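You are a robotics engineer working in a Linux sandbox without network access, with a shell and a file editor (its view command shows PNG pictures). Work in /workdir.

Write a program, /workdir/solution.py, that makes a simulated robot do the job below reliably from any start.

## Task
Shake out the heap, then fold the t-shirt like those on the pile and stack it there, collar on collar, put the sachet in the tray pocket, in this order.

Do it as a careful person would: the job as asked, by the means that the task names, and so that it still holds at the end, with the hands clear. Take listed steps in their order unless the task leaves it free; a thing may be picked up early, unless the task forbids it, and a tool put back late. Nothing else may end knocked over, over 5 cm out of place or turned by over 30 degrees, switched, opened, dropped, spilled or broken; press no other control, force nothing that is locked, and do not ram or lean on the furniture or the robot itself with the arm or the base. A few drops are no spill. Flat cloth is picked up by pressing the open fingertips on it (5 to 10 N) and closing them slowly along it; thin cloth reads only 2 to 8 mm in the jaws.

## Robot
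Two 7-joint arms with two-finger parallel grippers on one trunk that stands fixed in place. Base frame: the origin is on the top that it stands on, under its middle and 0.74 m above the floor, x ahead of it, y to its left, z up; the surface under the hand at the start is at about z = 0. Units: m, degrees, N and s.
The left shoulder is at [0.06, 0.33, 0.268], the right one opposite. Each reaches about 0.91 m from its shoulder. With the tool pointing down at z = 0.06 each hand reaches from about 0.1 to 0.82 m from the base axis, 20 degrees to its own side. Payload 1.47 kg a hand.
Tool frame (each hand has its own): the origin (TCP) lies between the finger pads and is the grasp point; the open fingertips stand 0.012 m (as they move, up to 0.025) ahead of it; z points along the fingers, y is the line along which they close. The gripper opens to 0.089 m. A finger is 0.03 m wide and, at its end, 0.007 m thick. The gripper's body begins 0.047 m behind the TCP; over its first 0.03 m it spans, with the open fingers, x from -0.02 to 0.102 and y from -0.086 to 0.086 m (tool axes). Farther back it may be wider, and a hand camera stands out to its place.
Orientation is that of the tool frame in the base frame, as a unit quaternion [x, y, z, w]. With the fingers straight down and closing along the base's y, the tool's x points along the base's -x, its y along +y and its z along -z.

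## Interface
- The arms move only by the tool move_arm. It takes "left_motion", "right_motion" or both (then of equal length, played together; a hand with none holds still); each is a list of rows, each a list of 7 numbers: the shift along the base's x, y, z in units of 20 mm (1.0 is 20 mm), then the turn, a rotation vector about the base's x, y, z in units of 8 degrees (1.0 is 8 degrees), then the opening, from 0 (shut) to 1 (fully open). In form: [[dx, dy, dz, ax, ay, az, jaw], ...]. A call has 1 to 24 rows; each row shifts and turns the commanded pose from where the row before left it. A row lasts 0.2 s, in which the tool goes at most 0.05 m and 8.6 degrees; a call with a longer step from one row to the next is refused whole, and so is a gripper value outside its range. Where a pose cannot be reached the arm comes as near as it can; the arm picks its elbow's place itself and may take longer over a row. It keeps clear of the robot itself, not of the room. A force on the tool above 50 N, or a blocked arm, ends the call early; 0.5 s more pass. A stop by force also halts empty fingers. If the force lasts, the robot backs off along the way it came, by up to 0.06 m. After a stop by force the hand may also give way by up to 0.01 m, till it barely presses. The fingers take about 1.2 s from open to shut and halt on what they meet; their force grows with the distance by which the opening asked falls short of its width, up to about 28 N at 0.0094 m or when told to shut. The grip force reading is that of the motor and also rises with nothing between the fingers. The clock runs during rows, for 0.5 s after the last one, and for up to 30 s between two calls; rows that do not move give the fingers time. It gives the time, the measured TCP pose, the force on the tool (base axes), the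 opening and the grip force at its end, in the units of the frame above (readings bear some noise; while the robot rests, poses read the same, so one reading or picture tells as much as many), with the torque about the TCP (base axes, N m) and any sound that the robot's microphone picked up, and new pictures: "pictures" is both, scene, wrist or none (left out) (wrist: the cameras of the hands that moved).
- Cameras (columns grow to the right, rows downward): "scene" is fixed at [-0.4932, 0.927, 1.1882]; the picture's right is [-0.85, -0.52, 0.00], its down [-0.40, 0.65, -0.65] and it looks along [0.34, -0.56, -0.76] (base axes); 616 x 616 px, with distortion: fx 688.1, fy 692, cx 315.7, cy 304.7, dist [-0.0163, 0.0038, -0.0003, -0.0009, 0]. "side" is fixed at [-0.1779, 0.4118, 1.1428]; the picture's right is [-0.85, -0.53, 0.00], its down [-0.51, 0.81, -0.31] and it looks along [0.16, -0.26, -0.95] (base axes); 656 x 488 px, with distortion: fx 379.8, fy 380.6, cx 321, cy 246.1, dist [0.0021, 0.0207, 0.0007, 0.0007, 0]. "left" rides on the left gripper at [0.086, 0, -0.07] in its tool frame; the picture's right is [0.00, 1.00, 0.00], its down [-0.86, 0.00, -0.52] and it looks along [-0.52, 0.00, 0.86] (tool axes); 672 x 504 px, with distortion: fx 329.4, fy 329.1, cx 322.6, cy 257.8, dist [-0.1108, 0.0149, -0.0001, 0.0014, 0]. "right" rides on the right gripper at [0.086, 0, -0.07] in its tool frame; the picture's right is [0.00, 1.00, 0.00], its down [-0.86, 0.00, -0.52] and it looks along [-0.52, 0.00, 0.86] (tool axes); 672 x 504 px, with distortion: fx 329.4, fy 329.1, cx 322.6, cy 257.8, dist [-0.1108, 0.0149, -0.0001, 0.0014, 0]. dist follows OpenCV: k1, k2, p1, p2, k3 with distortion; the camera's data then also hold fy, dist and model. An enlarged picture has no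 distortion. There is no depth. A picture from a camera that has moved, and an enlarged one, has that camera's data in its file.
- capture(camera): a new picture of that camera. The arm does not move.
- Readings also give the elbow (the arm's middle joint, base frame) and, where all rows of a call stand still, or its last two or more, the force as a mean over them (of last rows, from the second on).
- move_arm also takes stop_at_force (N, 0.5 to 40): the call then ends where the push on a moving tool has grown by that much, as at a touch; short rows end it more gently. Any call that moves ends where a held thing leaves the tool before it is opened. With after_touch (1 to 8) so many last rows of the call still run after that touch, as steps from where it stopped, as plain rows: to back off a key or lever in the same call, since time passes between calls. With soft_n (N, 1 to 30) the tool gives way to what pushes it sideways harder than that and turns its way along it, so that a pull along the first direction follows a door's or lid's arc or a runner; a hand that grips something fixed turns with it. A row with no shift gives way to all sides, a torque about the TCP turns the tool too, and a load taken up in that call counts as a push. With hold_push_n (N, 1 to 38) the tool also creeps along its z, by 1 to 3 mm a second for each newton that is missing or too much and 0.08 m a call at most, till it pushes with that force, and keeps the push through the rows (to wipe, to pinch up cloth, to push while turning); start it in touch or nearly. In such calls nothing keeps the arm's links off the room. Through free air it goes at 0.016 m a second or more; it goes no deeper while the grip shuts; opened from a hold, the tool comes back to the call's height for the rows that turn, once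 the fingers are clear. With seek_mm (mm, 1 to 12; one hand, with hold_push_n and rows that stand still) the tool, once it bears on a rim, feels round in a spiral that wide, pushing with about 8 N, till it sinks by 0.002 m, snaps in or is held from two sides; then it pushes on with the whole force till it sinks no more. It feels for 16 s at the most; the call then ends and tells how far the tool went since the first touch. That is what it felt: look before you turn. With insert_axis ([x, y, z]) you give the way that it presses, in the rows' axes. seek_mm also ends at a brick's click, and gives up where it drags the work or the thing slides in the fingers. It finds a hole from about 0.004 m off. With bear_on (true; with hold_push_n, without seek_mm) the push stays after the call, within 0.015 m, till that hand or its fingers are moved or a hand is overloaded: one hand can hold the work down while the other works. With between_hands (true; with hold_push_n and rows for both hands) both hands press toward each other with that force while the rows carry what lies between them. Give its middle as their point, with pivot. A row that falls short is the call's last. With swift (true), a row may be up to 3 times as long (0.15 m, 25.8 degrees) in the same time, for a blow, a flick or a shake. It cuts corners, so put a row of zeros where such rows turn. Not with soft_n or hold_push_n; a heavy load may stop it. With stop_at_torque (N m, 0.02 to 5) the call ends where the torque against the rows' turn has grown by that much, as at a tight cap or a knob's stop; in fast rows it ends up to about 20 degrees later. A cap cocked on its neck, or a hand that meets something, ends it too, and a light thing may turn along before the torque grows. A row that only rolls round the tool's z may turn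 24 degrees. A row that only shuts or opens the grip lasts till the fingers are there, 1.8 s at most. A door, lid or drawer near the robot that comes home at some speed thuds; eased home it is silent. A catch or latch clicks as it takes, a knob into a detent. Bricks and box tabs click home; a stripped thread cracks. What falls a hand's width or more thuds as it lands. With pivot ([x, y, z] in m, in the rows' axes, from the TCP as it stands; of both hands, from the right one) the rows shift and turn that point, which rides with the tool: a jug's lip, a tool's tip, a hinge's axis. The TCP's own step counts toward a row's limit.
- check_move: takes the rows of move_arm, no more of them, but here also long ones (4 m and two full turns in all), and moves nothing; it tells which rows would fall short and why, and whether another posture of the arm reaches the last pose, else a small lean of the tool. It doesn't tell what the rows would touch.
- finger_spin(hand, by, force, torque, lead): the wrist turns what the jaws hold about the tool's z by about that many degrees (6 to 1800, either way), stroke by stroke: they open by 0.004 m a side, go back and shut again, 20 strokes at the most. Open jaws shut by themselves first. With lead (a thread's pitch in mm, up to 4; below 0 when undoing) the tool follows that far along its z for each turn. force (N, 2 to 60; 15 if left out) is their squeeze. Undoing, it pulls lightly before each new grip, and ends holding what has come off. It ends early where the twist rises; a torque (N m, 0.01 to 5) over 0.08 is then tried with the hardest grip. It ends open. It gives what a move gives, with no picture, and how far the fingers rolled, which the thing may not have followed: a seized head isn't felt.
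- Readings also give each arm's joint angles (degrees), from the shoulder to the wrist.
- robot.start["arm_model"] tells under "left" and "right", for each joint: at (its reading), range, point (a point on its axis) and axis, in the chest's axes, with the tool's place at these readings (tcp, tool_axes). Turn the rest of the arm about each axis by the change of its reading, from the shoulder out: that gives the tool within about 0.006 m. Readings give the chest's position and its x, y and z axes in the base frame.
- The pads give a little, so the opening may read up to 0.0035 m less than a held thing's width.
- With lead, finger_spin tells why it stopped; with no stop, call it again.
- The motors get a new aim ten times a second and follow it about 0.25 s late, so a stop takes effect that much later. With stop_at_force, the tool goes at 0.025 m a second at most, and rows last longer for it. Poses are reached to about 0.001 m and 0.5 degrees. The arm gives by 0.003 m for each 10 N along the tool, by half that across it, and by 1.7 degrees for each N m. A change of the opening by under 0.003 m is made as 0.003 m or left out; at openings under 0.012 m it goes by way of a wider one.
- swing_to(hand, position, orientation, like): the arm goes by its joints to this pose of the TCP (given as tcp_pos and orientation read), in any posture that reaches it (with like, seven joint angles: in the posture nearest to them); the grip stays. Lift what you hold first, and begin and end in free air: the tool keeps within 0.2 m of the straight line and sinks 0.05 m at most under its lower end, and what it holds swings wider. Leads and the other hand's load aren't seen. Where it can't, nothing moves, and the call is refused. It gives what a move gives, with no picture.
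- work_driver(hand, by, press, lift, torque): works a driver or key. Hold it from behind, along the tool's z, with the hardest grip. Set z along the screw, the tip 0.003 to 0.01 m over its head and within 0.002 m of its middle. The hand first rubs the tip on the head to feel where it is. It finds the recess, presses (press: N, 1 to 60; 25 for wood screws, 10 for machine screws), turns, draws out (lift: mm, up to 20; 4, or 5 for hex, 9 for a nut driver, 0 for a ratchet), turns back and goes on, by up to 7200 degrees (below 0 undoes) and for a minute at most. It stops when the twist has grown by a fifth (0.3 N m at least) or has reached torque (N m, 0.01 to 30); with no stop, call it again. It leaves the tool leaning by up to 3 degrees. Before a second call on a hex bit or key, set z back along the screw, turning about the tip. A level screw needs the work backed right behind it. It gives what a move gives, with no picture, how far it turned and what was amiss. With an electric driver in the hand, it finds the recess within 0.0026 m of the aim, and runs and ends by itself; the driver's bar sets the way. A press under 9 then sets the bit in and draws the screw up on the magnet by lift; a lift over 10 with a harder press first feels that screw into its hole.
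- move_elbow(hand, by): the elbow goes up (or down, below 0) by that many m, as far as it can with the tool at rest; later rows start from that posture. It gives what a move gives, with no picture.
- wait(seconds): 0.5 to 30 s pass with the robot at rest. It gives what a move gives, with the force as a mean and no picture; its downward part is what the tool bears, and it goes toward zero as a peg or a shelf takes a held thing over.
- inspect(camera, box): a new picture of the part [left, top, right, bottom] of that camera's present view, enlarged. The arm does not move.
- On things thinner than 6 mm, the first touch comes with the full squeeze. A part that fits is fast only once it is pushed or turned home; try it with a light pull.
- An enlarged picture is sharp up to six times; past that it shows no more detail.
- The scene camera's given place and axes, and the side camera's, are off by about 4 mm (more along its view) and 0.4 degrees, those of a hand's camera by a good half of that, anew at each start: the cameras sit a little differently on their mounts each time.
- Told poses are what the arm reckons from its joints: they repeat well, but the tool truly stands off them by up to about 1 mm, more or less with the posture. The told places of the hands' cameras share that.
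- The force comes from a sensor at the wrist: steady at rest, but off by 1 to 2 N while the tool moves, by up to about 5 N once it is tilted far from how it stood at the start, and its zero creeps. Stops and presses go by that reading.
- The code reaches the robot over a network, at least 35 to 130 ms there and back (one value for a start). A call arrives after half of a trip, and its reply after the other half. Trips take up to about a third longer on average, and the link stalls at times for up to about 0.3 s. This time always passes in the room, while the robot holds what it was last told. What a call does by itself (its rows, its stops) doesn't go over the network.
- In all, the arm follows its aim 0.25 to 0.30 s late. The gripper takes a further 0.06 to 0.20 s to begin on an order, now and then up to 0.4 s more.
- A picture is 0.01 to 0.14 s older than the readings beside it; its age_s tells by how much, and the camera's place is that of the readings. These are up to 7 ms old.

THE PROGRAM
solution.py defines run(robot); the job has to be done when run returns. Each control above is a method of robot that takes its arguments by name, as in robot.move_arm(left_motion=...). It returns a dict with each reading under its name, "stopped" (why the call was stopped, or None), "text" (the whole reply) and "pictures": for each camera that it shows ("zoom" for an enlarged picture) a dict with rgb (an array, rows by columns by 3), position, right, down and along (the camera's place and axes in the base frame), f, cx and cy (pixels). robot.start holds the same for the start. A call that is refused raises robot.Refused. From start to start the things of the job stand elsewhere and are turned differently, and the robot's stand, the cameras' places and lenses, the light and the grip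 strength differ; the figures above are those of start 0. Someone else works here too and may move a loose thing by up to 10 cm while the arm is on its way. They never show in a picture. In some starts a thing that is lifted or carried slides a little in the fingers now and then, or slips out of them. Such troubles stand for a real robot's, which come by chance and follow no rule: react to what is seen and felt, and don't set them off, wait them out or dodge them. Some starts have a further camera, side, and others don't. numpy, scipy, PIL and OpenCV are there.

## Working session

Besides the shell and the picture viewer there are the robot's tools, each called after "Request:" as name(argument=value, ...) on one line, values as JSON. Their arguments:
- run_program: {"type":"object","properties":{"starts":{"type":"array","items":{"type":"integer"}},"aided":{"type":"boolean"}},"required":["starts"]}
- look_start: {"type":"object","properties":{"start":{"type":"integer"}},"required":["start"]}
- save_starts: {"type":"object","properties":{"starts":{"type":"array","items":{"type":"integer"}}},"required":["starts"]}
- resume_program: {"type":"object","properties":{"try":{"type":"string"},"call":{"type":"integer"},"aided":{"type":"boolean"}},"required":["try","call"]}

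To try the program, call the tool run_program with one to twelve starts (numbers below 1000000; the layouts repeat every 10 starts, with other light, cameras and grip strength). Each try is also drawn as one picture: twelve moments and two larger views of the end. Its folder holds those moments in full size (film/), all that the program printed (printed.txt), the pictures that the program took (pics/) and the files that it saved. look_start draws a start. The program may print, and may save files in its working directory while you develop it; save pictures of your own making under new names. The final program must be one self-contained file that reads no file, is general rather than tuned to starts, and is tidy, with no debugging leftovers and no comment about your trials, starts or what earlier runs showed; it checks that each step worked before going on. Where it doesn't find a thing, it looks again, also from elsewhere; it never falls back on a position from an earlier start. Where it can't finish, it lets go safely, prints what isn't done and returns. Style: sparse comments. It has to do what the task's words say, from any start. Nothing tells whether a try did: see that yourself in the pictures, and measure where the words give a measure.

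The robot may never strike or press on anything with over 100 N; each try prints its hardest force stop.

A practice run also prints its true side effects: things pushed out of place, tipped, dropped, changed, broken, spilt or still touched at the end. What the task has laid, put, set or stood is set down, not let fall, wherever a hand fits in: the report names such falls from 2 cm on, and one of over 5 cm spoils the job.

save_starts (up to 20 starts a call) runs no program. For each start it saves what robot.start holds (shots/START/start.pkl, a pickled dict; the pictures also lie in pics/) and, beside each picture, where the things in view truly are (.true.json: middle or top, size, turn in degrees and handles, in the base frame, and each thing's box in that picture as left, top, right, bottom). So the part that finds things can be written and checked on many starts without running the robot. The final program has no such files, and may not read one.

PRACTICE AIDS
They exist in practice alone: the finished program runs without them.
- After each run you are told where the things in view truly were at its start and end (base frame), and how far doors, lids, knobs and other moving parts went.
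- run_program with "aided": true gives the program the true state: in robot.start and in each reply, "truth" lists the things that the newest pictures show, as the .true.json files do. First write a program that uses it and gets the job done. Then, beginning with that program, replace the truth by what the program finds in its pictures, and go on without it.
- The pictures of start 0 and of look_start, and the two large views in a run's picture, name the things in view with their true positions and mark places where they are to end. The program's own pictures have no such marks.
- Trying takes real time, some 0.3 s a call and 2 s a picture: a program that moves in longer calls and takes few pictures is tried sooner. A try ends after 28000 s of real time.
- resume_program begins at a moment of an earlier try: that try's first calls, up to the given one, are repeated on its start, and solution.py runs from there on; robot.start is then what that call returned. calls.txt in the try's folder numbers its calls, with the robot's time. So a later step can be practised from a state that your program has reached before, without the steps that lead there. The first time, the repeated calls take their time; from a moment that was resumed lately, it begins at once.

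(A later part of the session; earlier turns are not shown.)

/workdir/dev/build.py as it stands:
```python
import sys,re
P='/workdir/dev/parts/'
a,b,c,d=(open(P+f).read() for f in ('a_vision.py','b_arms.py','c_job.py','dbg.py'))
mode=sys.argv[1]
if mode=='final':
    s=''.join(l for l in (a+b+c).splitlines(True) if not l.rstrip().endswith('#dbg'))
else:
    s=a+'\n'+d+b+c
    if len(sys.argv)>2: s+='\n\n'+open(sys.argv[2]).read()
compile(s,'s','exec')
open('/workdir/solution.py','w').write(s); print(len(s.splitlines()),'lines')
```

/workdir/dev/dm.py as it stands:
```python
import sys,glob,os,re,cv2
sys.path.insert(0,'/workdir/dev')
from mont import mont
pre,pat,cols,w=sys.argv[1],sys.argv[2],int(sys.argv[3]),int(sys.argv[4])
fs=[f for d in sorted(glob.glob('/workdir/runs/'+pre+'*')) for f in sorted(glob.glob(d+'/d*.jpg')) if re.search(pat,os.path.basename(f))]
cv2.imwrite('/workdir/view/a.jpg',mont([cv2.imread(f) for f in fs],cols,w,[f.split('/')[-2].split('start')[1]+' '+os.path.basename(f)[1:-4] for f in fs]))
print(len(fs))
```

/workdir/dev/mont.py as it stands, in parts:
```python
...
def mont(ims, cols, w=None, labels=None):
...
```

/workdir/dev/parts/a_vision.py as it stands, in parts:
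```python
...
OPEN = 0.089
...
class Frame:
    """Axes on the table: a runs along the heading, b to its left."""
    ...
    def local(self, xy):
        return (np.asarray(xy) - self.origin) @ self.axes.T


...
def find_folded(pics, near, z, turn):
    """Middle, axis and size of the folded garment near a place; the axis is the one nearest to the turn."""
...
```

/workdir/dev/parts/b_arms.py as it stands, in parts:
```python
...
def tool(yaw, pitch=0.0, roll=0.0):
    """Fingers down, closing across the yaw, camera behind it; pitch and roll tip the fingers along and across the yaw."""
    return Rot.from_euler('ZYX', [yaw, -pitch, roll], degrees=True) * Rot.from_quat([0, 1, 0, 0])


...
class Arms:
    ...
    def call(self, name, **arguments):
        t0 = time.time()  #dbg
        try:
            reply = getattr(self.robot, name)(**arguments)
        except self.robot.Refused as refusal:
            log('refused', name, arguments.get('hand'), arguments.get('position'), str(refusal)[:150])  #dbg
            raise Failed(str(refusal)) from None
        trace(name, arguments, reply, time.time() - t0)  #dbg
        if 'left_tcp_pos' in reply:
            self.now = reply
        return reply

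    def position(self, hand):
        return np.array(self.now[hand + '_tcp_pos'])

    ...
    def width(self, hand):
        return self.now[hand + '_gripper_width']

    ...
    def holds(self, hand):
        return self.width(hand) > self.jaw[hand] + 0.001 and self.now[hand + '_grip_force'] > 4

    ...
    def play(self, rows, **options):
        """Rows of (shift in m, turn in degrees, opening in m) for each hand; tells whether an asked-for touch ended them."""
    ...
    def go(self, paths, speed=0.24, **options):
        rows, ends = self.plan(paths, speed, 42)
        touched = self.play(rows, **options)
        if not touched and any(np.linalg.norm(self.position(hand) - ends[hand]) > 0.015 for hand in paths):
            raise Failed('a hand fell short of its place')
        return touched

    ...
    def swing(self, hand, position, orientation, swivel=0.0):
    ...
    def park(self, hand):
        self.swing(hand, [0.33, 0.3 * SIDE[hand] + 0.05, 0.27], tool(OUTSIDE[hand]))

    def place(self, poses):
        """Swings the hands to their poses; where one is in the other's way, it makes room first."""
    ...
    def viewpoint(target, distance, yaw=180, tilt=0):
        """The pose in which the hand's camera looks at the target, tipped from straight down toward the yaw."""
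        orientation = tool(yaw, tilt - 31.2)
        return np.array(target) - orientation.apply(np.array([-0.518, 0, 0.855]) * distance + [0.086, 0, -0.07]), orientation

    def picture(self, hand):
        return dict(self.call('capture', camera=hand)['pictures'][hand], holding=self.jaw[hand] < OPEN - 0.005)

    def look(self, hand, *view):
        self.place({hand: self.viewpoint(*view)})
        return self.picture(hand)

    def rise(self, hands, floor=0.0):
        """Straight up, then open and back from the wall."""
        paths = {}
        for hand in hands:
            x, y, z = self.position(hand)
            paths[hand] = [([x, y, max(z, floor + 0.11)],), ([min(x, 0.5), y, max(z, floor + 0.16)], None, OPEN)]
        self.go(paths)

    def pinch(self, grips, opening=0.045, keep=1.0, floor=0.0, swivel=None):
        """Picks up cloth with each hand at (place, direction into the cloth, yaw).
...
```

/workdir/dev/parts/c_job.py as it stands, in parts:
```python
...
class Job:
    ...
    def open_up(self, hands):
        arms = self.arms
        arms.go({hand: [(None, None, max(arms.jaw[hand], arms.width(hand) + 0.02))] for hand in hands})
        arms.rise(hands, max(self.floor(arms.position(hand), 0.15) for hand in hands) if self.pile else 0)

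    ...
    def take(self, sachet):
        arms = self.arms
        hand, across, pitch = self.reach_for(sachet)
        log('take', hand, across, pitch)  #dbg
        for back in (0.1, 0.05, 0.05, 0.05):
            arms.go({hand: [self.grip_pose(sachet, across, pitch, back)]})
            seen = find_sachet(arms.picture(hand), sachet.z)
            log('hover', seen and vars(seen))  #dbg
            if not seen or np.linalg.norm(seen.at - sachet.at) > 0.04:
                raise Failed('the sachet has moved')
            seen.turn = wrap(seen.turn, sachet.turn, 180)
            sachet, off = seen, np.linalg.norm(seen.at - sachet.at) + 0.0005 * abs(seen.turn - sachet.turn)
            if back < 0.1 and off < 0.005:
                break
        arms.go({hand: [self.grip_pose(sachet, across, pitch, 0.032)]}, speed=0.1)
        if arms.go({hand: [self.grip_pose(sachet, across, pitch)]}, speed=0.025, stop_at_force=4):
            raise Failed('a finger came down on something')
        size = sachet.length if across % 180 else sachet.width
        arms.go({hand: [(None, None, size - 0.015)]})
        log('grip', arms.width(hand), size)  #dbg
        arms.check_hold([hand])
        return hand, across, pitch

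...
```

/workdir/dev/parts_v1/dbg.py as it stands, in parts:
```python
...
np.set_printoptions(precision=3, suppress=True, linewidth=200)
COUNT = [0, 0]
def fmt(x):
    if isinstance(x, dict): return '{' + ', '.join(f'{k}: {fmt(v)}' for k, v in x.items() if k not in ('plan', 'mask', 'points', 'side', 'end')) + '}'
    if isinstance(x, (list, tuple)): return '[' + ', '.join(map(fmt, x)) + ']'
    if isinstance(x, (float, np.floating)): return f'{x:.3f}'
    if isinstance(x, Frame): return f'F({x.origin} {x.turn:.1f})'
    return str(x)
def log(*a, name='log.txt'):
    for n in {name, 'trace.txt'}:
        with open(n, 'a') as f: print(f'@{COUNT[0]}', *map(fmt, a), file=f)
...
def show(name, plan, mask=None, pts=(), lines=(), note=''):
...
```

View /workdir/view/a.jpg

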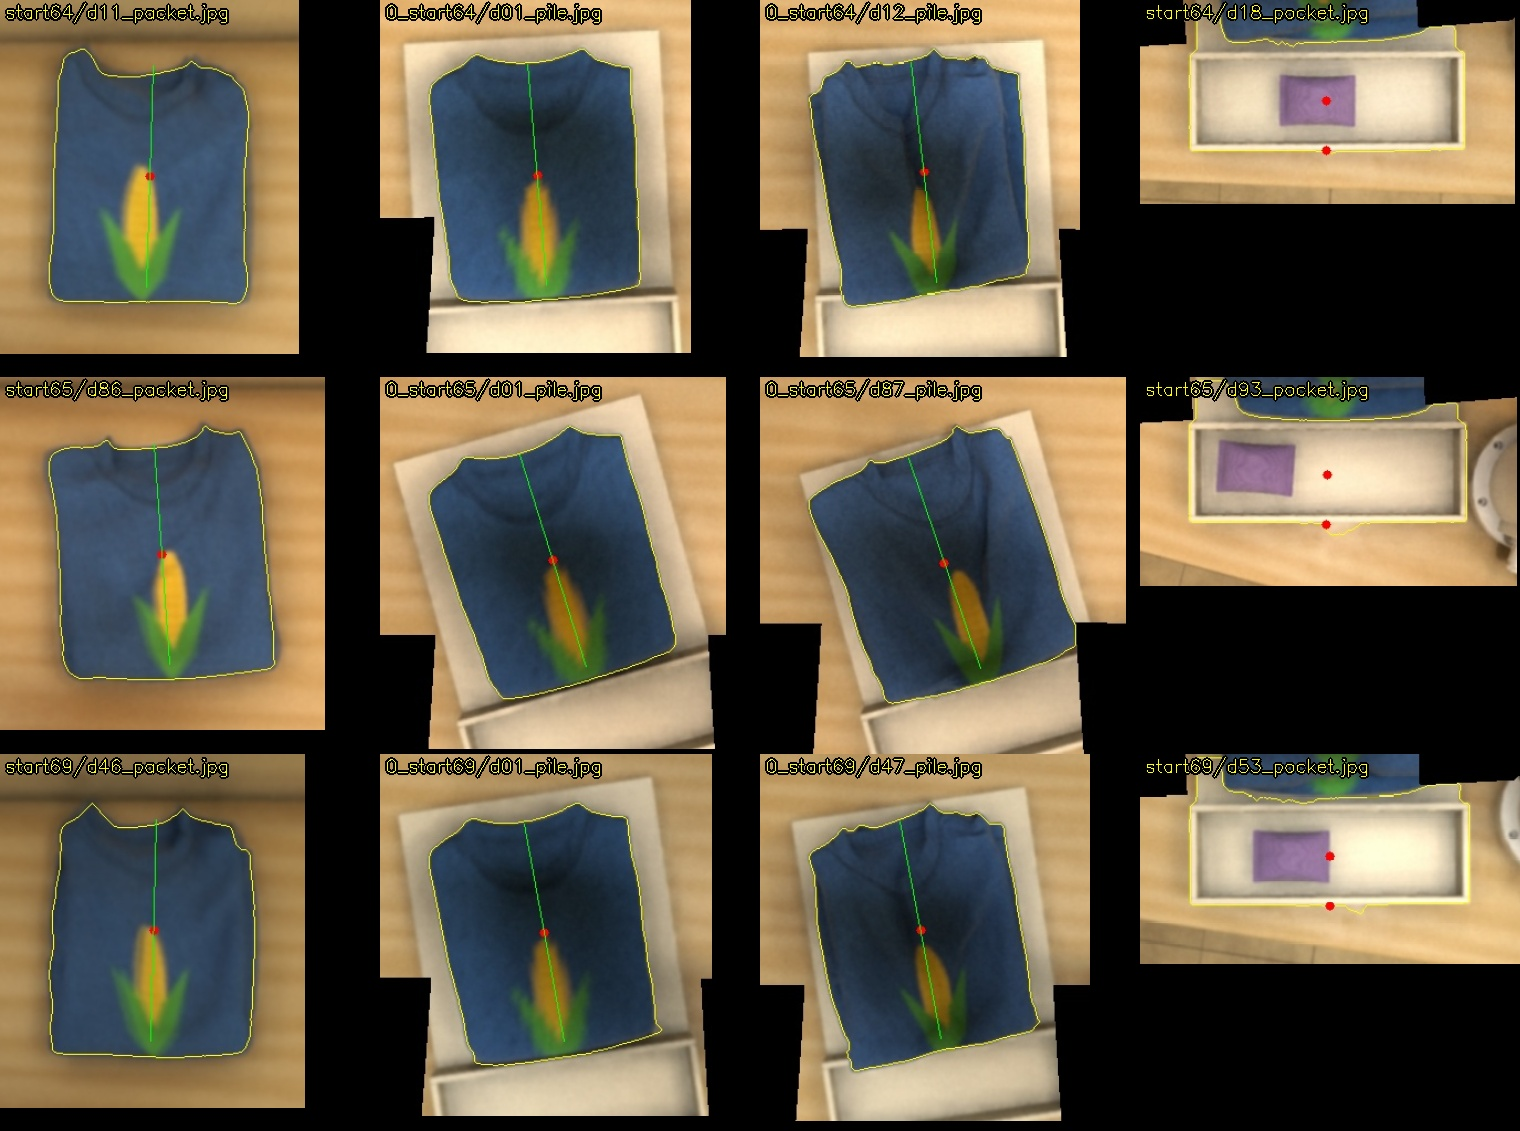

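View /workdir/runs/020_start64/film.png

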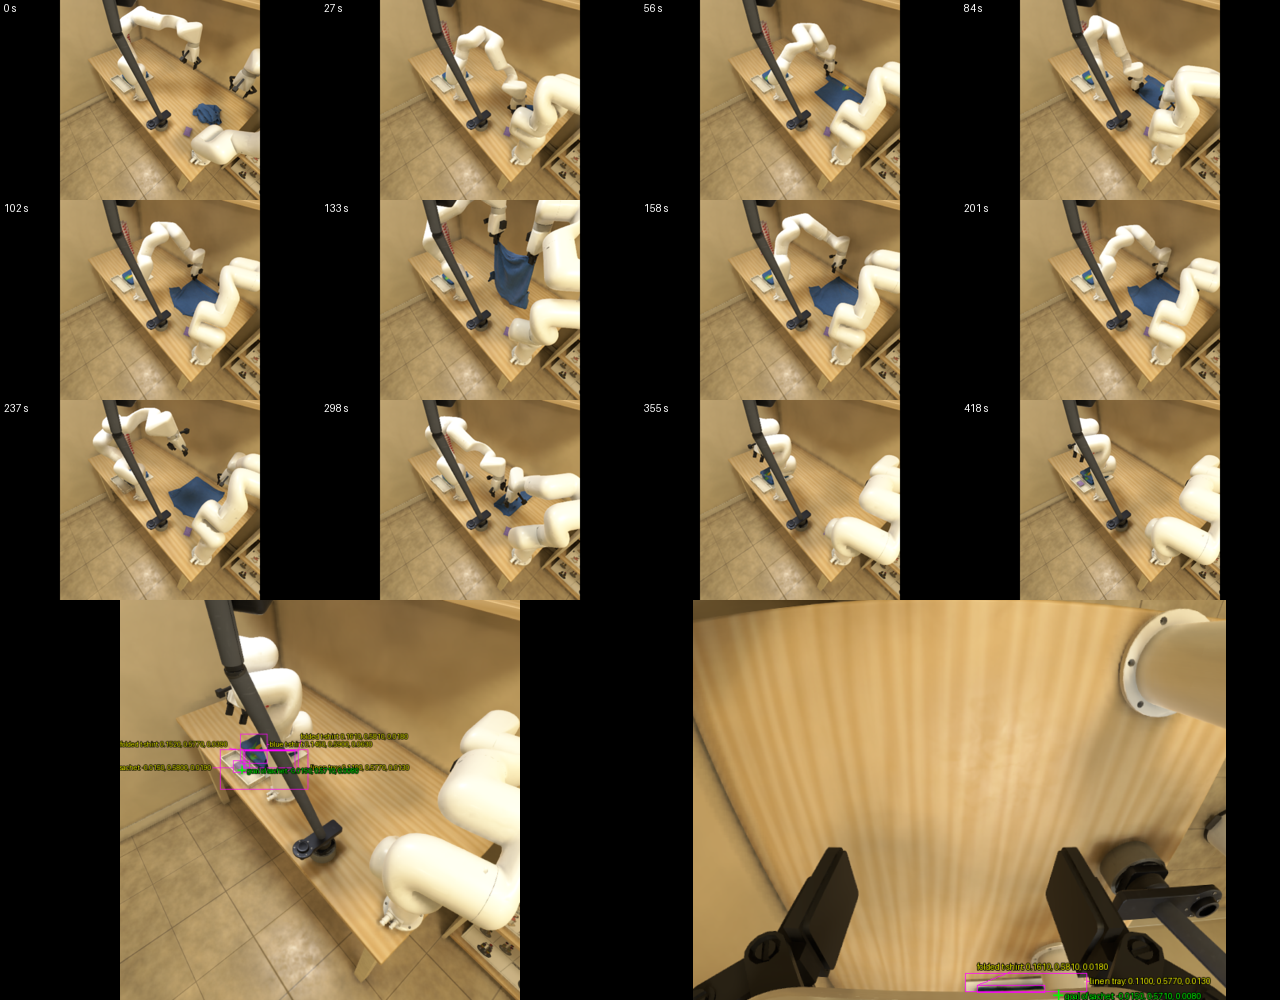

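```bash
cd /workdir && sed -n 138,160p runs/020_start64/calls.txt | cut -c1-150; grep -A3 "^@14[3-9]\|^@15[0-3]" runs/020_start64/trace.txt | cut -c1-200 | grep -v "^--" | head -60; cat dev/tow.py | head -50; cat dev/mont.py
```

```text
138 309.3 s move_arm
139 311.2 s move_arm
140 313.5 s swing_to
141 315.6 s swing_to
142 315.8 s capture
143 315.9 s capture
144 317.8 s swing_to
145 320.1 s swing_to
146 321.6 s move_arm
147 325.9 s move_arm
148 331.4 s move_arm
149 336.3 s move_arm
150 340.4 s move_arm
151 341.7 s move_arm
152 343.2 s move_arm
153 346.5 s swing_to
154 346.6 s capture
155 349.2 s swing_to
156 349.3 s capture
157 354.7 s swing_to
158 354.8 s capture
159 356.8 s swing_to
160 357.0 s capture
@143 capture t=None real=1.1
@143 d11 packet {frame: F([0.566 0.025] -1.6), width: 0.173, length: 0.226, z: 0.015, fill: 0.934, out: 0.004, motif: [-0.064  0.006]}
@144 swing_to t=317.8 real=2.3
     r [0.3298, -0.2507, 0.2695] w=0.0887 g=0.0 F=[0.4, -0.3, -0.1] q=[16, -40, 1, 144, 0, 75, 106]
@145 swing_to t=320.1 real=3.0
     l [0.463, 0.0279, 0.1512] w=0.0887 g=0.1 F=[0.2, 0.2, -0.7] q=[38, 10, 0, 119, -2, 49, 127]
@146 move_arm t=321.6 real=5.9
     l [0.4629, 0.0281, 0.0334] w=0.0448 g=0.5 F=[0.3, 0.3, -0.1] q=[38, 23, 0, 123, -3, 32, 128]
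@147 move_arm t=325.9 real=61.5
     l [0.4714, 0.0268, 0.0299] w=0.0065 g=18.0 F=[0.2, -0.4, 6.3] q=[38, 24, -1, 122, -3, 31, 128]
@148 move_arm t=331.4 real=77.3
     l [0.5598, 0.5469, 0.0363] w=0.0049 g=28.2 F=[0.1, -0.2, 0.2] q=[-24, 30, 1, 111, -2, 40, -24]
@149 move_arm t=336.3 real=71.5
     l [0.3087, 0.5953, 0.0363] w=0.0043 g=28.0 F=[0.5, 0.4, 0.2] q=[-23, 4, -23, 151, 2, 26, 46]
@150 move_arm t=340.4 real=50.0
     l [0.0637, 0.574, 0.0893] w=0.0043 g=28.1 F=[0.7, 0.1, -0.2] q=[-56, -40, -40, 170, -35, 48, 31]
@151 move_arm t=341.7 real=13.1
     l [0.0638, 0.574, 0.0893] w=0.0245 g=0.0 F=[0.1, 0.1, -0.4] q=[-56, -40, -40, 170, -35, 48, 31]
@152 move_arm t=343.2 real=11.1
     l [0.0639, 0.5742, 0.2086] w=0.0832 g=0.1 F=[0.2, 0.3, -0.3] q=[-55, -54, -28, 157, -24, 74, 29]
@153 swing_to t=346.5 real=3.0
     l [0.1528, 0.5804, 0.3174] w=0.0884 g=0.0 F=[-0.1, 0.3, -0.6] q=[-86, -46, -3, 143, 21, 83, -90]
@154 capture t=None real=1.4
@155 swing_to t=349.2 real=2.0
def axle_path(a0, h0, goal, hg, xrun, r=0.05):
    """poses (point, heading) of the axle: straight, right turn, run, left turn"""
    U = lambda h: np.array([np.cos(np.radians(h)), np.sin(np.radians(h))])
    out = []
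    a1 = a0 + U(h0) * max(0, (a0[0] - xrun - r))
    c1 = a1 + r * U(h0 - 90); c2 = goal + r * U(hg + 90)
    d = c2 - c1; hm = np.degrees(np.arctan2(d[1], d[0]) - np.arcsin(2 * r / np.linalg.norm(d)))
    out.append((a1, h0))
    for h in np.linspace(h0, hm, 13)[1:]: out.append((c1 + r * U(h + 90), h))
    for h in np.linspace(hm, hg, 13): out.append((c2 + r * U(h - 90), h))
    return [(a + 0.14 * U(h), h) for a, h in out]
import sys, cv2, numpy as np
def mont(ims, cols, w=None, labels=None):
    h0=max(i.shape[0] for i in ims); w0=max(i.shape[1] for i in ims)
    s=1 if w is None else w/w0
    H,W=int(h0*s),int(w0*s)
    rows=(len(ims)+cols-1)//cols
    out=np.zeros((rows*H,cols*W,3),np.uint8)
    for k,i in enumerate(ims):
        if i.ndim==2: i=np.dstack([i]*3)
        j=cv2.resize(i,(min(W,int(i.shape[1]*s)),min(H,int(i.shape[0]*s))),interpolation=cv2.INTER_AREA)
        if labels: cv2.putText(j,str(labels[k]),(5,18),0,0.6,(0,0,0),3);cv2.putText(j,str(labels[k]),(5,18),0,0.6,(0,255,255),1)
        out[k//cols*H:k//cols*H+j.shape[0],k%cols*W:k%cols*W+j.shape[1]]=j
    return out
if __name__=='__main__':
    o,cols,w=sys.argv[1],int(sys.argv[2]),int(sys.argv[3]); fs=sys.argv[4:]
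    cv2.imwrite(o,mont([cv2.imread(f) for f in fs],cols,w,['/'.join(f.split('/')[-3:]).replace('pics/','').replace('.png','')[-30:] for f in fs]))
```

```bash
cd /workdir && grep -h -A1 "STOP=.*force" runs/020_start6[58]/trace.txt | grep -v "as was asked" | grep -A1 "STOP" | cut -c1-230 | head -20; grep -h "refused" runs/020_start6*/log.txt | cut -c1-160 | sed 's/^@[0-9]* //' | sort | uniq -c | sort -rn | head -30
```

```text
@455 swing_to t=1067.8 real=1.7 STOP=stopped (left hand): the force on the tool passed its limit at 50 N (the readings are from after the stop); th
     r [0.2586, -0.1089, 0.1532] w=0.089 g=0.2 F=[-0.3, 1.3, -1.2] q=[47, -25, 2, 154, -2, 56, 92]
--
@608 swing_to t=1279.4 real=2.0 STOP=stopped (left hand): the force on the tool passed its limit at 50 N (the readings are from after the stop); th
     r [0.2955, -0.0913, 0.1874] w=0.0889 g=0.0 F=[-0.4, 0.4, -0.9] q=[45, -31, 2, 155, -2, 47, 110]
     26 refused swing_to left [0.251, -0.185, 0.150] it found no way there; nothing moved
      4 refused swing_to left [0.323, -0.001, 0.395] it found no way there; nothing moved
      3 refused swing_to left [0.383, 0.030, 0.315] it found no way there; nothing moved
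      3 refused swing_to left [0.323, 0.019, 0.395] it found no way there; nothing moved
      3 refused swing_to left [0.323, -0.008, 0.395] it found no way there; nothing moved
      3 refused swing_to left [0.323, -0.002, 0.395] it found no way there; nothing moved
      2 refused swing_to right [0.540, 0.220, 0.150] it found no way there; nothing moved
      2 refused swing_to right [0.540, 0.188, 0.150] it found no way there; nothing moved
      2 refused swing_to right [0.534, 0.199, 0.150] it found no way there; nothing moved
      2 refused swing_to left [0.325, -0.166, 0.150] it found no way there; nothing moved
      2 refused swing_to left [0.323, 0.017, 0.395] it found no way there; nothing moved
      2 refused swing_to left [0.323, 0.012, 0.395] it found no way there; nothing moved
      2 refused swing_to left [0.323, 0.008, 0.395] it found no way there; nothing moved
      2 refused swing_to left [0.323, 0.003, 0.395] it found no way there; nothing moved
      2 refused swing_to left [0.323, -0.010, 0.395] it found no way there; nothing moved
      2 refused swing_to left [0.323, -0.007, 0.395] it found no way there; nothing moved
      2 refused swing_to left [0.320, 0.001, 0.395] it found no way there; nothing moved
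      2 refused swing_to left [0.303, -0.172, 0.150] it found no way there; nothing moved
      1 refused swing_to right [0.383, -0.044, 0.150] it found no way there; nothing moved
      1 refused swing_to right [0.367, 0.229, 0.150] it found no way there; nothing moved
      1 refused swing_to right [0.348, 0.171, 0.150] it found no way there; nothing moved
      1 refused swing_to right [0.345, 0.085, 0.150] it found no way there; nothing moved
      1 refused swing_to right [0.339, 0.182, 0.150] it found no way there; nothing moved
      1 refused swing_to right [0.339, 0.137, 0.150] it found no way there; nothing moved
      1 refused swing_to right [0.338, 0.137, 0.150] it found no way there; nothing moved
      1 refused swing_to right [0.337, -0.025, 0.150] it found no way there; nothing moved
      1 refused swing_to right [0.334, -0.053, 0.150] it found no way there; nothing moved
      1 refused swing_to right [0.332, 0.189, 0.150] it found no way there; nothing moved
      1 refused swing_to right [0.323, 0.204, 0.150] it found no way there; nothing moved
      1 refused swing_to right [0.308, -0.067, 0.150] it found no way there; nothing moved
```

```bash
cd /workdir && grep -B14 -A4 "^@455 swing" runs/020_start65/trace.txt | cut -c1-300;  echo; grep -B14 -A4 "^@608 swing" runs/020_start68/trace.txt | cut -c1-300
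```

```text
@448 swing_to t=1060.1 real=3.5
     l [0.3029, 0.1602, 0.4153] w=0.089 g=0.1 F=[-0.1, 0.8, 1.0] q=[51, -52, 2, 136, -24, 77, 54]
@449 swing_to t=1061.8 real=1.6
     r [0.3033, -0.0996, 0.4162] w=0.089 g=0.1 F=[0.2, 0.4, -0.2] q=[58, -42, 2, 130, -26, 77, 63]
@450 capture t=None real=1.3
@451 capture t=None real=0.8
@451 d42 spread [False, None]
@451 refused swing_to left [0.323, -0.007, 0.395] it found no way there; nothing moved
@452 swing_to t=1063.8 real=1.7
     r [0.3301, -0.2503, 0.2699] w=0.089 g=0.1 F=[-0.2, 0.7, 0.1] q=[16, -39, 1, 144, 1, 76, 106]
@453 swing_to t=1066.0 real=2.0
     l [0.3226, -0.0067, 0.3953] w=0.089 g=0.0 F=[0.1, 0.8, 1.3] q=[63, -22, 2, 119, -29, 71, 72]
@454 capture t=None real=1.1
@454 d43 ends [{at: [0.55 0.07], out: 27.665, size: 0.001}, {at: [ 0.246 -0.046], out: -134.818, size: 0.001}]
@455 swing_to t=1067.8 real=1.7 STOP=stopped (left hand): the force on the tool passed its limit at 50 N (the readings are from after the stop); th
     r [0.2586, -0.1089, 0.1532] w=0.089 g=0.2 F=[-0.3, 1.3, -1.2] q=[47, -25, 2, 154, -2, 56, 92]
@456 swing_to t=1070.7 real=2.8
     l [0.3306, 0.35, 0.27] w=0.089 g=0.2 F=[0.0, 0.9, 0.9] q=[-4, -42, 0, 145, 0, 77, 86]
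@457 swing_to t=1071.9 real=1.0

@601 swing_to t=1268.9 real=2.0
     l [0.3026, 0.159, 0.4165] w=0.0889 g=0.1 F=[-0.6, 0.1, 0.0] q=[51, -52, 2, 136, -24, 77, 54]
@602 swing_to t=1272.6 real=4.1
     r [0.3034, -0.0998, 0.4143] w=0.0889 g=0.1 F=[-0.7, 0.9, -0.3] q=[59, -42, 2, 130, -26, 76, 63]
@603 capture t=None real=1.3
@604 capture t=None real=0.8
@604 d68 spread [False, None]
@604 refused swing_to left [0.323, -0.001, 0.395] it found no way there; nothing moved
@605 swing_to t=1275.4 real=2.4
     r [0.3303, -0.2496, 0.27] w=0.0889 g=0.0 F=[-1.0, 0.6, -0.5] q=[16, -39, 1, 144, 0, 75, 106]
@606 swing_to t=1277.6 real=2.1
     l [0.3232, -0.0014, 0.3954] w=0.0889 g=0.0 F=[-0.7, 0.1, 0.4] q=[63, -23, 2, 120, -29, 71, 72]
@607 capture t=None real=1.2
@607 d69 ends [{at: [0.549 0.026], out: 17.102, size: 0.002}, {at: [ 0.221 -0.017], out: -135.813, size: 0.002}]
@608 swing_to t=1279.4 real=2.0 STOP=stopped (left hand): the force on the tool passed its limit at 50 N (the readings are from after the stop); th
     r [0.2955, -0.0913, 0.1874] w=0.0889 g=0.0 F=[-0.4, 0.4, -0.9] q=[45, -31, 2, 155, -2, 47, 110]
@609 swing_to t=1282.2 real=3.3
     l [0.3302, 0.3496, 0.27] w=0.0889 g=0.0 F=[-0.2, -0.3, 0.4] q=[-4, -42, 0, 145, 0, 76, 86]
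@610 swing_to t=1283.5 real=1.2
```

```bash
cd /workdir && python - <<'E'
import re
p='dev/parts/b_arms.py'; s=open(p).read()
s=s.replace("return self.width(hand) > self.jaw[hand] + 0.001 and self.now[hand + '_grip_force'] > 4","return self.jaw[hand] < 0.001 < self.width(hand)")
s=s.replace("        t0 = time.time()  #dbg\n","        t0 = time.time()  #dbg\n        if COUNT[0] > BUDGET[0]: raise SystemExit('call budget')  #dbg\n")
open(p,'w').write(s)
p='dev/parts/c_job.py'; s=open(p).read()
s=s.replace("""        size = sachet.length if across % 180 else sachet.width
        arms.go({hand: [(None, None, size - 0.015)]})
        log('grip', arms.width(hand), size)  #dbg
""","""        arms.go({hand: [(None, None, 0)]})
        log('grip', arms.width(hand))  #dbg
""")
open(p,'w').write(s)
p='dev/parts/dbg.py'; s=open(p).read()
s=s.replace("COUNT = [0, 0]\n","COUNT = [0, 0]\nBUDGET = [260]\ndef variant():\n    L = open('/workdir/dev/queue.txt').read().split()\n    open('/workdir/dev/queue.txt', 'w').write(' '.join(L[1:]))\n    print('variant', L[0]); log('variant', L[0]); return L[0]\n")
open(p,'w').write(s)
E
cat > dev/x1.py <<'E'
def snap(job, name, at, z=0.02):
    pic = job.arms.look('left', [*at, z], 0.34, 180, 8)
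    f = find_folded([pic], at, z, 0)
    show(name, f.plan, f.mask, [f.frame(0)], [], vars(f))
    return f
def final(job):
    p = job.pile
    snap(job, 'top', p.frame.origin, 0.06)
    pic = job.arms.look('left', [*p.frame.origin, 0.06], 0.28, 180, 50)
    cv2.imwrite('d90_oblique.jpg', np.asarray(pic['rgb'])[:, :, ::-1])
def grab(job, packet):
    job.arms.pinch({'left': (packet.frame(-packet.length / 2 + 0.0105), packet.frame.turn, packet.frame.turn + 270)}, keep=0.3, floor=0.002)
def hang(job, packet):
    arms, pile = job.arms, job.pile
    a0 = packet.frame.local(arms.position('left')[:2])[0]
    arms.go({'left': [([*packet.frame(a0 + 0.12 * (1 - np.cos(t))), 0.03 + 0.22 * np.sin(t)],) for t in np.radians([30, 60, 90])] + [([*packet.frame(a0 + 0.1), 0.3],)]}, speed=0.15)
    front = pile.length / 2
    arms.go({'left': [([*pile.frame(front + 0.1), 0.3], tool(pile.frame.turn + 270)), ([*pile.frame(front + 0.02), pile.z + 0.215],)]}, speed=0.2)
    arms.call('wait', seconds=1)
    cv2.imwrite('d50_hang.jpg', np.asarray(arms.picture('right')['rgb'])[:, :, ::-1])
    path = []
    for t in np.radians([80, 65, 50, 35, 20, 10]):
        r = 0.185 + 0.016 * (1 - t / 1.57)
        path.append(([*pile.frame(front - r * np.cos(t)), pile.z + 0.03 + r * np.sin(t)],))
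    path.append(([*pile.frame(-front + 0.025), pile.z + 0.042],))
    arms.go({'left': path}, speed=0.12)
    job.open_up(['left'])
def climb(job):
    arms, pile = job.arms, job.pile
    front = pile.length / 2
    steps = [(front + 0.04, 0.065), (front - 0.01, 0.075), (-front + 0.055, 0.075), (-front + 0.03, 0.055), (-front + 0.025, 0.042)]
    arms.go({'left': [([*pile.frame(a), pile.z + z], tool(pile.frame.turn + 270)) for a, z in steps]}, speed=0.12)
    job.open_up(['left'])
def slide(job, packet, goal, force=4):
    arms = job.arms
    b = packet.width / 2 - 0.025
    at = packet.frame(0, b)
    arms.place({'left': ([min(at[0], 0.54), at[1], 0.15], tool(packet.frame.turn + 270))})
    arms.go({'left': [([*at, 0.08],), ([*at, 0.035],)]})
    arms.play({'left': [[0] * 6 + [OPEN]] * 4}, hold_push_n=force)
    log('touch', arms.position('left'))
    n = 22
    step = (goal(0, b) - arms.position('left')[:2]) / n
    arms.play({'left': [[*step, 0, 0, 0, (goal.turn - packet.frame.turn) / n, OPEN]] * n}, hold_push_n=force)
    log('slid', arms.position('left'))
    arms.rise(['left'])
def run(robot):
    v = variant()
    job = Job(robot); arms = job.arms
    arms.wall = 0.698
    job.pile = pile = SimpleNamespace(frame=Frame([0.151, 0.581], 4.8), width=0.179, length=0.226, z=0.042)
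    packet = SimpleNamespace(frame=Frame([0.566, 0.025], -1.6), width=.173, length=.226)
    arms.swing('right', *arms.viewpoint([0.3, 0.55, 0.15], 0.62, 90, 65))
    if v == 'hang':
        arms.park('right'); grab(job, packet); hang(job, packet)
    if v == 'slide':
        arms.park('right')
        goal = Frame(pile.frame(0.29), pile.frame.turn)
        slide(job, packet, goal)
        packet = snap(job, 'slid', goal.origin)
        grab(job, packet); climb(job)
    final(job)
E
sed -i "/arms.swing('right', \*arms.viewpoint(\[0.3, 0.55/d; /d50_hang/d" dev/x1.py
echo "hang slide" > dev/queue.txt; python dev/build.py dev dev/x1.py
```

```text
1103 lines
```

Request:
resume_program(try="020_start64", call=143, aided=true)

```text
start 64: the program ran to its end; ended at 349 s after 14 calls; force stops 0; side effects: none; picture: runs/021_start64/film.png
truly, at the start (base frame, m): blue t-shirt middle [0.336, -0.162, 0.028], its own corners (two of the hem, then the upper outer ends) [[0.272, -0.146, 0.002], [0.304, -0.233, 0.002], [0.335, -0.259, 0.001], [0.289, -0.081, 0.001]], the middle of its top edge [0.436, -0.179, 0.002], 20% lying open; sachet middle [0.11, -0.163, 0.011], turned -64.0 degrees; tray pocket top [-0.015, 0.571, 0.008], turned 93.0 degrees
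truly, at the end (base frame, m): blue t-shirt middle [0.153, 0.588, 0.066], its own corners (two of the hem, then the upper outer ends) [[0.226, 0.635, 0.072], [0.256, 0.579, 0.056], [0.258, 0.504, 0.047], [0.115, 0.638, 0.059]], the middle of its top edge [0.249, 0.608, 0.06], 25% lying open; sachet middle [0.11, -0.163, 0.011], turned -64.0 degrees; tray pocket top [-0.015, 0.571, 0.008], turned 93.0 degrees; folded t-shirt middle [0.152, 0.577, 0.039], turned -86.0 degrees; folded t-shirt middle [0.161, 0.581, 0.018], turned -88.0 degrees; linen tray middle [0.11, 0.577, 0.013], turned -87.0 degrees
variant hang
```

Request:
resume_program(try="020_start64", call=143, aided=true)

```text
start 64: the program crashed; ended at 337 s after 10 calls; force stops 1, the hardest at 50 N; side effects: tee pile is still touched; picture: runs/022_start64/film.png
truly, at the start (base frame, m): blue t-shirt middle [0.336, -0.162, 0.028], its own corners (two of the hem, then the upper outer ends) [[0.272, -0.146, 0.002], [0.304, -0.233, 0.002], [0.335, -0.259, 0.001], [0.289, -0.081, 0.001]], the middle of its top edge [0.436, -0.179, 0.002], 20% lying open; sachet middle [0.11, -0.163, 0.011], turned -64.0 degrees; tray pocket top [-0.015, 0.571, 0.008], turned 93.0 degrees
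truly, at the end (base frame, m): blue t-shirt middle [0.55, 0.033, 0.014], its own corners (two of the hem, then the upper outer ends) [[0.64, 0.072, 0.012], [0.615, -0.01, 0.008], [0.579, -0.011, 0.013], [0.519, 0.082, 0.01]], the middle of its top edge [0.663, 0.053, 0.002], 27% lying open; sachet middle [0.11, -0.163, 0.011], turned -64.0 degrees; tray pocket top [-0.015, 0.571, 0.008], turned 93.0 degrees; folded t-shirt middle [0.152, 0.577, 0.037], turned -86.0 degrees; folded t-shirt middle [0.161, 0.581, 0.018], turned -88.0 degrees; linen tray middle [0.11, 0.577, 0.013], turned -87.0 degrees
variant slide
Traceback (most recent call last):
  File "solution.py", line 1102, in run
    grab(job, packet); climb(job)
    ~~~~^^^^^^^^^^^^^
  File "solution.py", line 1055, in grab
    job.arms.pinch({'left': (packet.frame(-packet.length / 2 + 0.0105), packet.frame.turn, packet.frame.turn + 270)}, keep=0.3, floor=0.002)
    ~~~~~~~~~~~~~~^^^^^^^^^^^^^^^^^^^^^^^^^^^^^^^^^^^^^^^^^^^^^^^^^^^^^^^^^^^^^^^^^^^^^^^^^^^^^^^^^^^^^^^^^^^^^^^^^^^^^^^^^^^^^^^^^^^^^^^^^^
  File "solution.py", line 564, in pinch
    self.go(paths)
    ~~~~~~~^^^^^^^
  File "solution.py", line 490, in go
    touched = self.play(rows, **options)
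  File "solution.py", line 467, in play
    raise Failed(stopped)
<run_path>.Failed: stopped in row 4 (left hand): the force on the tool passed its limit at 50 N (the readings are from after the stop); the commanded pose is now the measured one
```

```bash
cd /workdir; cat runs/022_start64/trace.txt | cut -c1-220; cat runs/021_start64/trace.txt | grep -v "^     " | cut -c1-420; python dev/dm.py 02[12] . 3 500
```

```text
@0 variant slide
@1 swing_to t=317.7 real=1.9
     r [0.3297, -0.2506, 0.2694] w=0.0887 g=0.2 F=[0.4, -0.3, -0.3] q=[15, -39, 1, 144, 1, 76, 106]
@2 swing_to t=320.1 real=2.5
     l [0.5403, 0.0866, 0.1499] w=0.0887 g=0.0 F=[0.3, 0.1, -0.5] q=[27, 18, 0, 108, 0, 55, 115]
@3 move_arm t=321.4 real=4.0
     l [0.5687, 0.0863, 0.0357] w=0.0887 g=0.3 F=[-0.1, 0.0, 0.0] q=[26, 33, -1, 106, 1, 42, 114]
@4 move_arm t=322.9 real=12.0
     l [0.5681, 0.086, 0.0285] w=0.0887 g=0.8 F=[0.0, 0.3, 1.3] q=[26, 33, -1, 106, 1, 41, 113]
@4 touch [0.568 0.086 0.029]
@5 move_arm t=328.0 real=14.1
     l [0.4327, 0.6673, 0.0131] w=0.0887 g=1.4 F=[-0.4, -2.3, 4.2] q=[-28, 27, -14, 121, 12, 33, 44]
@5 slid [0.433 0.667 0.013]
@6 move_arm t=329.7 real=1.7
     l [0.433, 0.6671, 0.1596] w=0.0887 g=0.0 F=[0.3, 0.2, -0.7] q=[-24, 11, -19, 116, 5, 54, 49]
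@7 swing_to t=332.6 real=2.9
     l [0.4357, 0.6048, 0.259] w=0.0887 g=0.1 F=[-0.1, 0.4, -0.5] q=[-40, -14, -1, 132, 21, 46, -54]
@8 capture t=None real=1.9
@8    TRUTH {centre: [0.550, 0.033, 0.014], corners: [[0.452, 0.118, 0.014], [0.455, -0.056, 0.017], [0.656, -0.032, 0.007], [0.665, 0.119, 0.015]], top_z: 0.033, own_corners: [[0.640, 0.072, 0.012], [0.615, -0.010, 0.00
@8 d01 slid {frame: F([0.233 0.582] -4.5), width: 0.189, length: 0.080, z: 0.020, fill: 0.826, out: 0.008, motif: [0.018 0.001]}
@9 swing_to t=335.3 real=3.1
     l [0.2033, 0.5835, 0.1512] w=0.0887 g=0.0 F=[0.2, 0.3, -0.5] q=[-62, -31, -1, 159, 3, 51, 22]
@10 move_arm t=336.8 real=2.8 STOP=stopped in row 4 (left hand): the force on the tool passed its limit at 50 N (the readings are from after the 
     l [0.2035, 0.5845, 0.0703] w=0.0452 g=0.1 F=[0.5, -1.5, 2.0] q=[-60, -17, -1, 165, 3, 31, 21]
@0 variant hang
@1 swing_to t=317.7 real=2.5
@2 swing_to t=320.1 real=2.1
@3 move_arm t=321.6 real=3.7
@4 move_arm t=325.6 real=36.6
@5 move_arm t=329.0 real=29.6
@6 move_arm t=333.4 real=29.1
@7 wait t=335.1 real=9.7
@8 move_arm t=339.4 real=33.8
@9 move_arm t=340.7 real=10.2
@10 move_arm t=342.2 real=6.7
@11 swing_to t=345.8 real=2.9
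@12 capture t=None real=1.4
@12    TRUTH {centre: [0.153, 0.588, 0.066], corners: [[0.035, 0.653, 0.065], [0.057, 0.534, 0.065], [0.271, 0.501, 0.058], [0.235, 0.677, 0.075]], top_z: 0.095, own_corners: [[0.226, 0.635, 0.072], [0.256, 0.579, 0.056], [0.258, 0.504, 0.047], [0.115, 0.638, 0.059]], lies_open: 0.250, neck: [0.249, 0.608, 0.060]}
@12 d01 top {frame: F([0.158 0.587] 4.5), width: 0.180, length: 0.233, z: 0.060, fill: 0.964, out: 0.014, motif: [-0.078  0.006]}
@13 swing_to t=348.9 real=3.1
@14 capture t=None real=1.6
@14    TRUTH {centre: [0.153, 0.588, 0.066], corners: [[0.035, 0.653, 0.065], [0.057, 0.534, 0.065], [0.271, 0.501, 0.058], [0.235, 0.677, 0.075]], top_z: 0.095, own_corners: [[0.226, 0.635, 0.072], [0.256, 0.579, 0.056], [0.258, 0.504, 0.047], [0.115, 0.638, 0.059]], lies_open: 0.250, neck: [0.249, 0.608, 0.060]}
3
```

View /workdir/view/a.jpg

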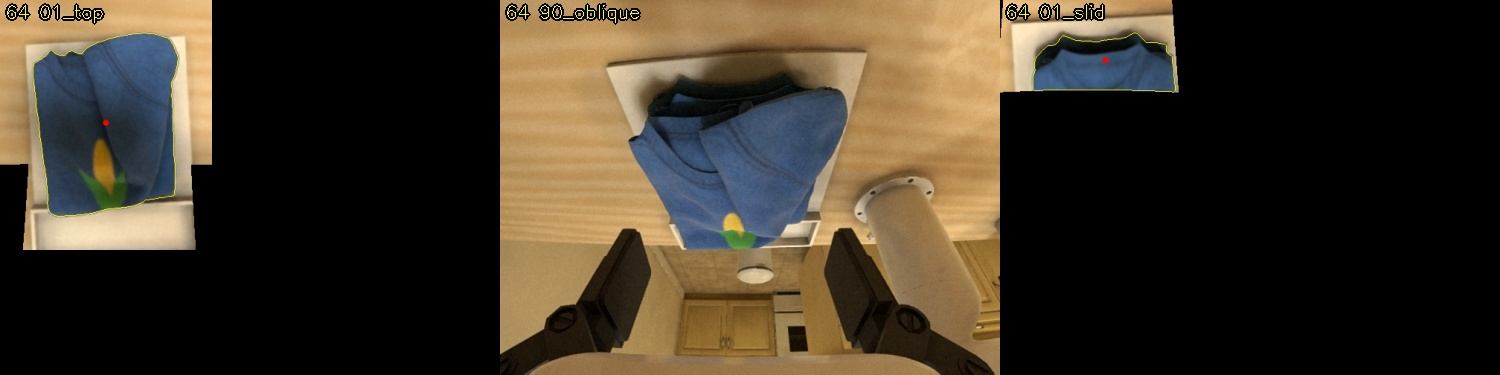

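```bash
cd /workdir && python - <<'E'
p='dev/x1.py'; s=open(p).read()
s=s.replace("([*at, 0.035],)]})","([*at, 0.028],)]})").replace("[OPEN]] * 4}, hold","[OPEN]] * 10}, hold").replace("log('touch', arms.position('left'))","log('touch', arms.position('left'), arms.now['left_ft_force'])")
s=s.replace("        grab(job, packet); climb(job)","        if np.linalg.norm(packet.frame.origin - goal.origin) > 0.05: return\n        grab(job, packet); climb(job)")
s=s.replace("force=4","force=6")
open(p,'w').write(s)
E
echo "slide" > dev/queue.txt; python dev/build.py dev dev/x1.py
```

```text
1104 lines
```

Request:
resume_program(try="020_start64", call=143, aided=true)

```text
start 64: the program ran to its end; ended at 355 s after 18 calls; force stops 0; side effects: none; picture: runs/023_start64/film.png
truly, at the start (base frame, m): blue t-shirt middle [0.336, -0.162, 0.028], its own corners (two of the hem, then the upper outer ends) [[0.272, -0.146, 0.002], [0.304, -0.233, 0.002], [0.335, -0.259, 0.001], [0.289, -0.081, 0.001]], the middle of its top edge [0.436, -0.179, 0.002], 20% lying open; sachet middle [0.11, -0.163, 0.011], turned -64.0 degrees; tray pocket top [-0.015, 0.571, 0.008], turned 93.0 degrees
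truly, at the end (base frame, m): blue t-shirt middle [0.143, 0.588, 0.063], its own corners (two of the hem, then the upper outer ends) [[0.228, 0.646, 0.066], [0.226, 0.561, 0.055], [0.189, 0.553, 0.063], [0.104, 0.631, 0.059]], the middle of its top edge [0.247, 0.626, 0.056], 25% lying open; sachet middle [0.11, -0.163, 0.011], turned -64.0 degrees; tray pocket top [-0.015, 0.571, 0.008], turned 93.0 degrees; folded t-shirt middle [0.147, 0.577, 0.039], turned -86.0 degrees; folded t-shirt middle [0.16, 0.581, 0.018], turned -88.0 degrees; linen tray middle [0.11, 0.577, 0.013], turned -87.0 degrees
variant slide
```

```bash
cd /workdir; cat runs/023_start64/trace.txt | cut -c1-220 | head -24; python dev/dm.py 023 . 3 500
```

```text
@0 variant slide
@1 swing_to t=317.7 real=2.0
     r [0.3302, -0.2504, 0.2702] w=0.0887 g=0.2 F=[0.6, 0.1, 0.1] q=[15, -39, 1, 144, 1, 76, 106]
@2 swing_to t=320.1 real=2.4
     l [0.54, 0.0863, 0.1498] w=0.0887 g=0.0 F=[0.2, 0.1, -0.4] q=[27, 18, 0, 108, 0, 55, 115]
@3 move_arm t=321.6 real=5.5
     l [0.568, 0.0865, 0.0287] w=0.0887 g=0.3 F=[0.0, 0.4, 0.5] q=[26, 33, -1, 106, 1, 41, 113]
@4 move_arm t=324.3 real=22.7
     l [0.5688, 0.0862, 0.0241] w=0.0893 g=1.3 F=[-0.4, 0.6, 6.3] q=[26, 34, -1, 106, 1, 40, 113]
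@4 touch [0.569 0.086 0.024] [-0.400, 0.600, 6.300]
@5 move_arm t=329.4 real=46.1
     l [0.4353, 0.6661, 0.0213] w=0.0896 g=2.0 F=[0.5, -1.9, 5.4] q=[-27, 26, -15, 121, 12, 34, 44]
@5 slid [0.435 0.666 0.021]
@6 move_arm t=330.9 real=11.1
     l [0.4334, 0.6671, 0.1566] w=0.0887 g=0.1 F=[0.3, 0.1, -0.6] q=[-23, 11, -20, 116, 5, 53, 49]
@7 swing_to t=333.9 real=3.4
     l [0.436, 0.605, 0.2582] w=0.0887 g=0.0 F=[0.0, 0.5, -0.4] q=[-39, -14, -2, 132, 21, 45, -54]
@8 capture t=None real=2.1
@8    TRUTH {centre: [0.430, 0.593, 0.014], corners: [[0.326, 0.670, 0.015], [0.342, 0.495, 0.016], [0.541, 0.534, 0.010], [0.537, 0.686, 0.017]], top_z: 0.032, own_corners: [[0.515, 0.643, 0.012], [0.500, 0.557, 0.008],
@8 d01 slid {frame: F([0.446 0.597] 6.2), width: 0.177, length: 0.222, z: 0.020, fill: 0.931, out: 0.001, motif: [-0.065  0.012]}
@9 swing_to t=337.1 real=2.7
     l [0.3461, 0.5859, 0.1517] w=0.0887 g=0.0 F=[0.2, 0.3, -0.5] q=[-45, -12, 2, 144, 3, 46, 51]
@10 move_arm t=338.6 real=4.5
     l [0.3449, 0.5858, 0.0334] w=0.0448 g=0.3 F=[0.3, 0.4, 0.0] q=[-44, 6, 2, 149, 4, 23, 50]
3
```

View /workdir/view/a.jpg

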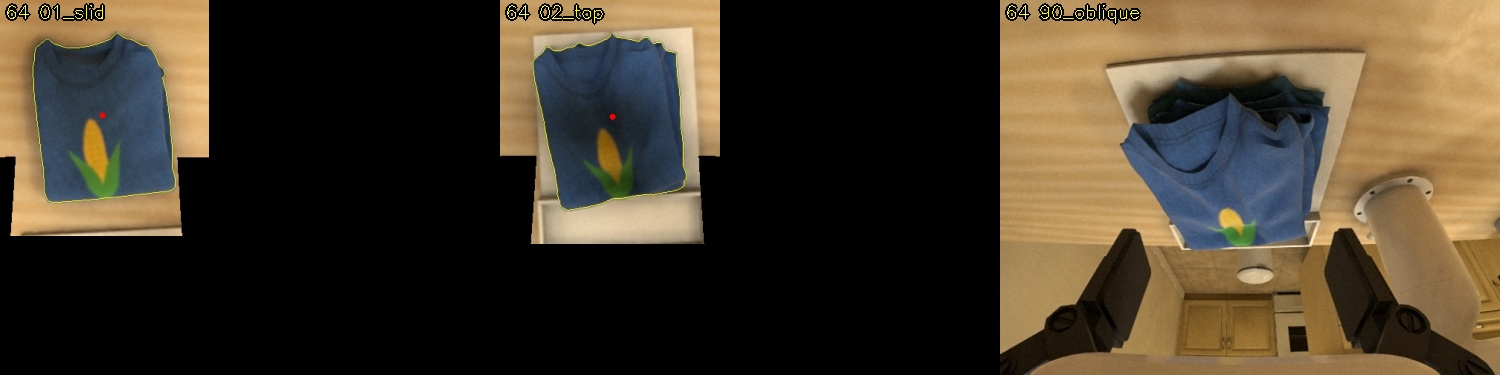

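```bash
cd /workdir && grep -h "TRUTH\|d0" runs/023_start64/trace.txt | cut -c1-420; python - <<'E'
import cv2,glob,sys
sys.path.insert(0,'dev')
from mont import mont
fs=sorted(glob.glob('runs/023_start64/pics/*left.png'))[-3:]
ims=[cv2.imread(f) for f in fs]
ims=[cv2.resize(ims[0][60:420,150:510],None,fx=1.5,fy=1.5),cv2.resize(ims[1][60:420,150:510],None,fx=1.5,fy=1.5),cv2.resize(ims[2][40:400,150:510],None,fx=1.5,fy=1.5)]
cv2.imwrite('view/a.jpg',mont(ims,3))
E
```

```text
@8    TRUTH {centre: [0.430, 0.593, 0.014], corners: [[0.326, 0.670, 0.015], [0.342, 0.495, 0.016], [0.541, 0.534, 0.010], [0.537, 0.686, 0.017]], top_z: 0.032, own_corners: [[0.515, 0.643, 0.012], [0.500, 0.557, 0.008], [0.465, 0.552, 0.014], [0.395, 0.639, 0.010]], lies_open: 0.270, neck: [0.541, 0.619, 0.002]}
@8 d01 slid {frame: F([0.446 0.597] 6.2), width: 0.177, length: 0.222, z: 0.020, fill: 0.931, out: 0.001, motif: [-0.065  0.012]}
@16    TRUTH {centre: [0.143, 0.588, 0.063], corners: [[0.030, 0.648, 0.065], [0.068, 0.487, 0.057], [0.254, 0.519, 0.058], [0.226, 0.691, 0.065]], top_z: 0.090, own_corners: [[0.228, 0.646, 0.066], [0.226, 0.561, 0.055], [0.189, 0.553, 0.063], [0.104, 0.631, 0.059]], lies_open: 0.250, neck: [0.247, 0.626, 0.056]}
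@16 d02 top {frame: F([0.154 0.588] 7.8), width: 0.183, length: 0.223, z: 0.060, fill: 0.950, out: 0.006, motif: [-0.07   0.008]}
@18    TRUTH {centre: [0.143, 0.588, 0.063], corners: [[0.030, 0.648, 0.065], [0.068, 0.487, 0.057], [0.254, 0.519, 0.058], [0.226, 0.691, 0.065]], top_z: 0.090, own_corners: [[0.228, 0.646, 0.066], [0.226, 0.561, 0.055], [0.189, 0.553, 0.063], [0.104, 0.631, 0.059]], lies_open: 0.250, neck: [0.247, 0.626, 0.056]}
```

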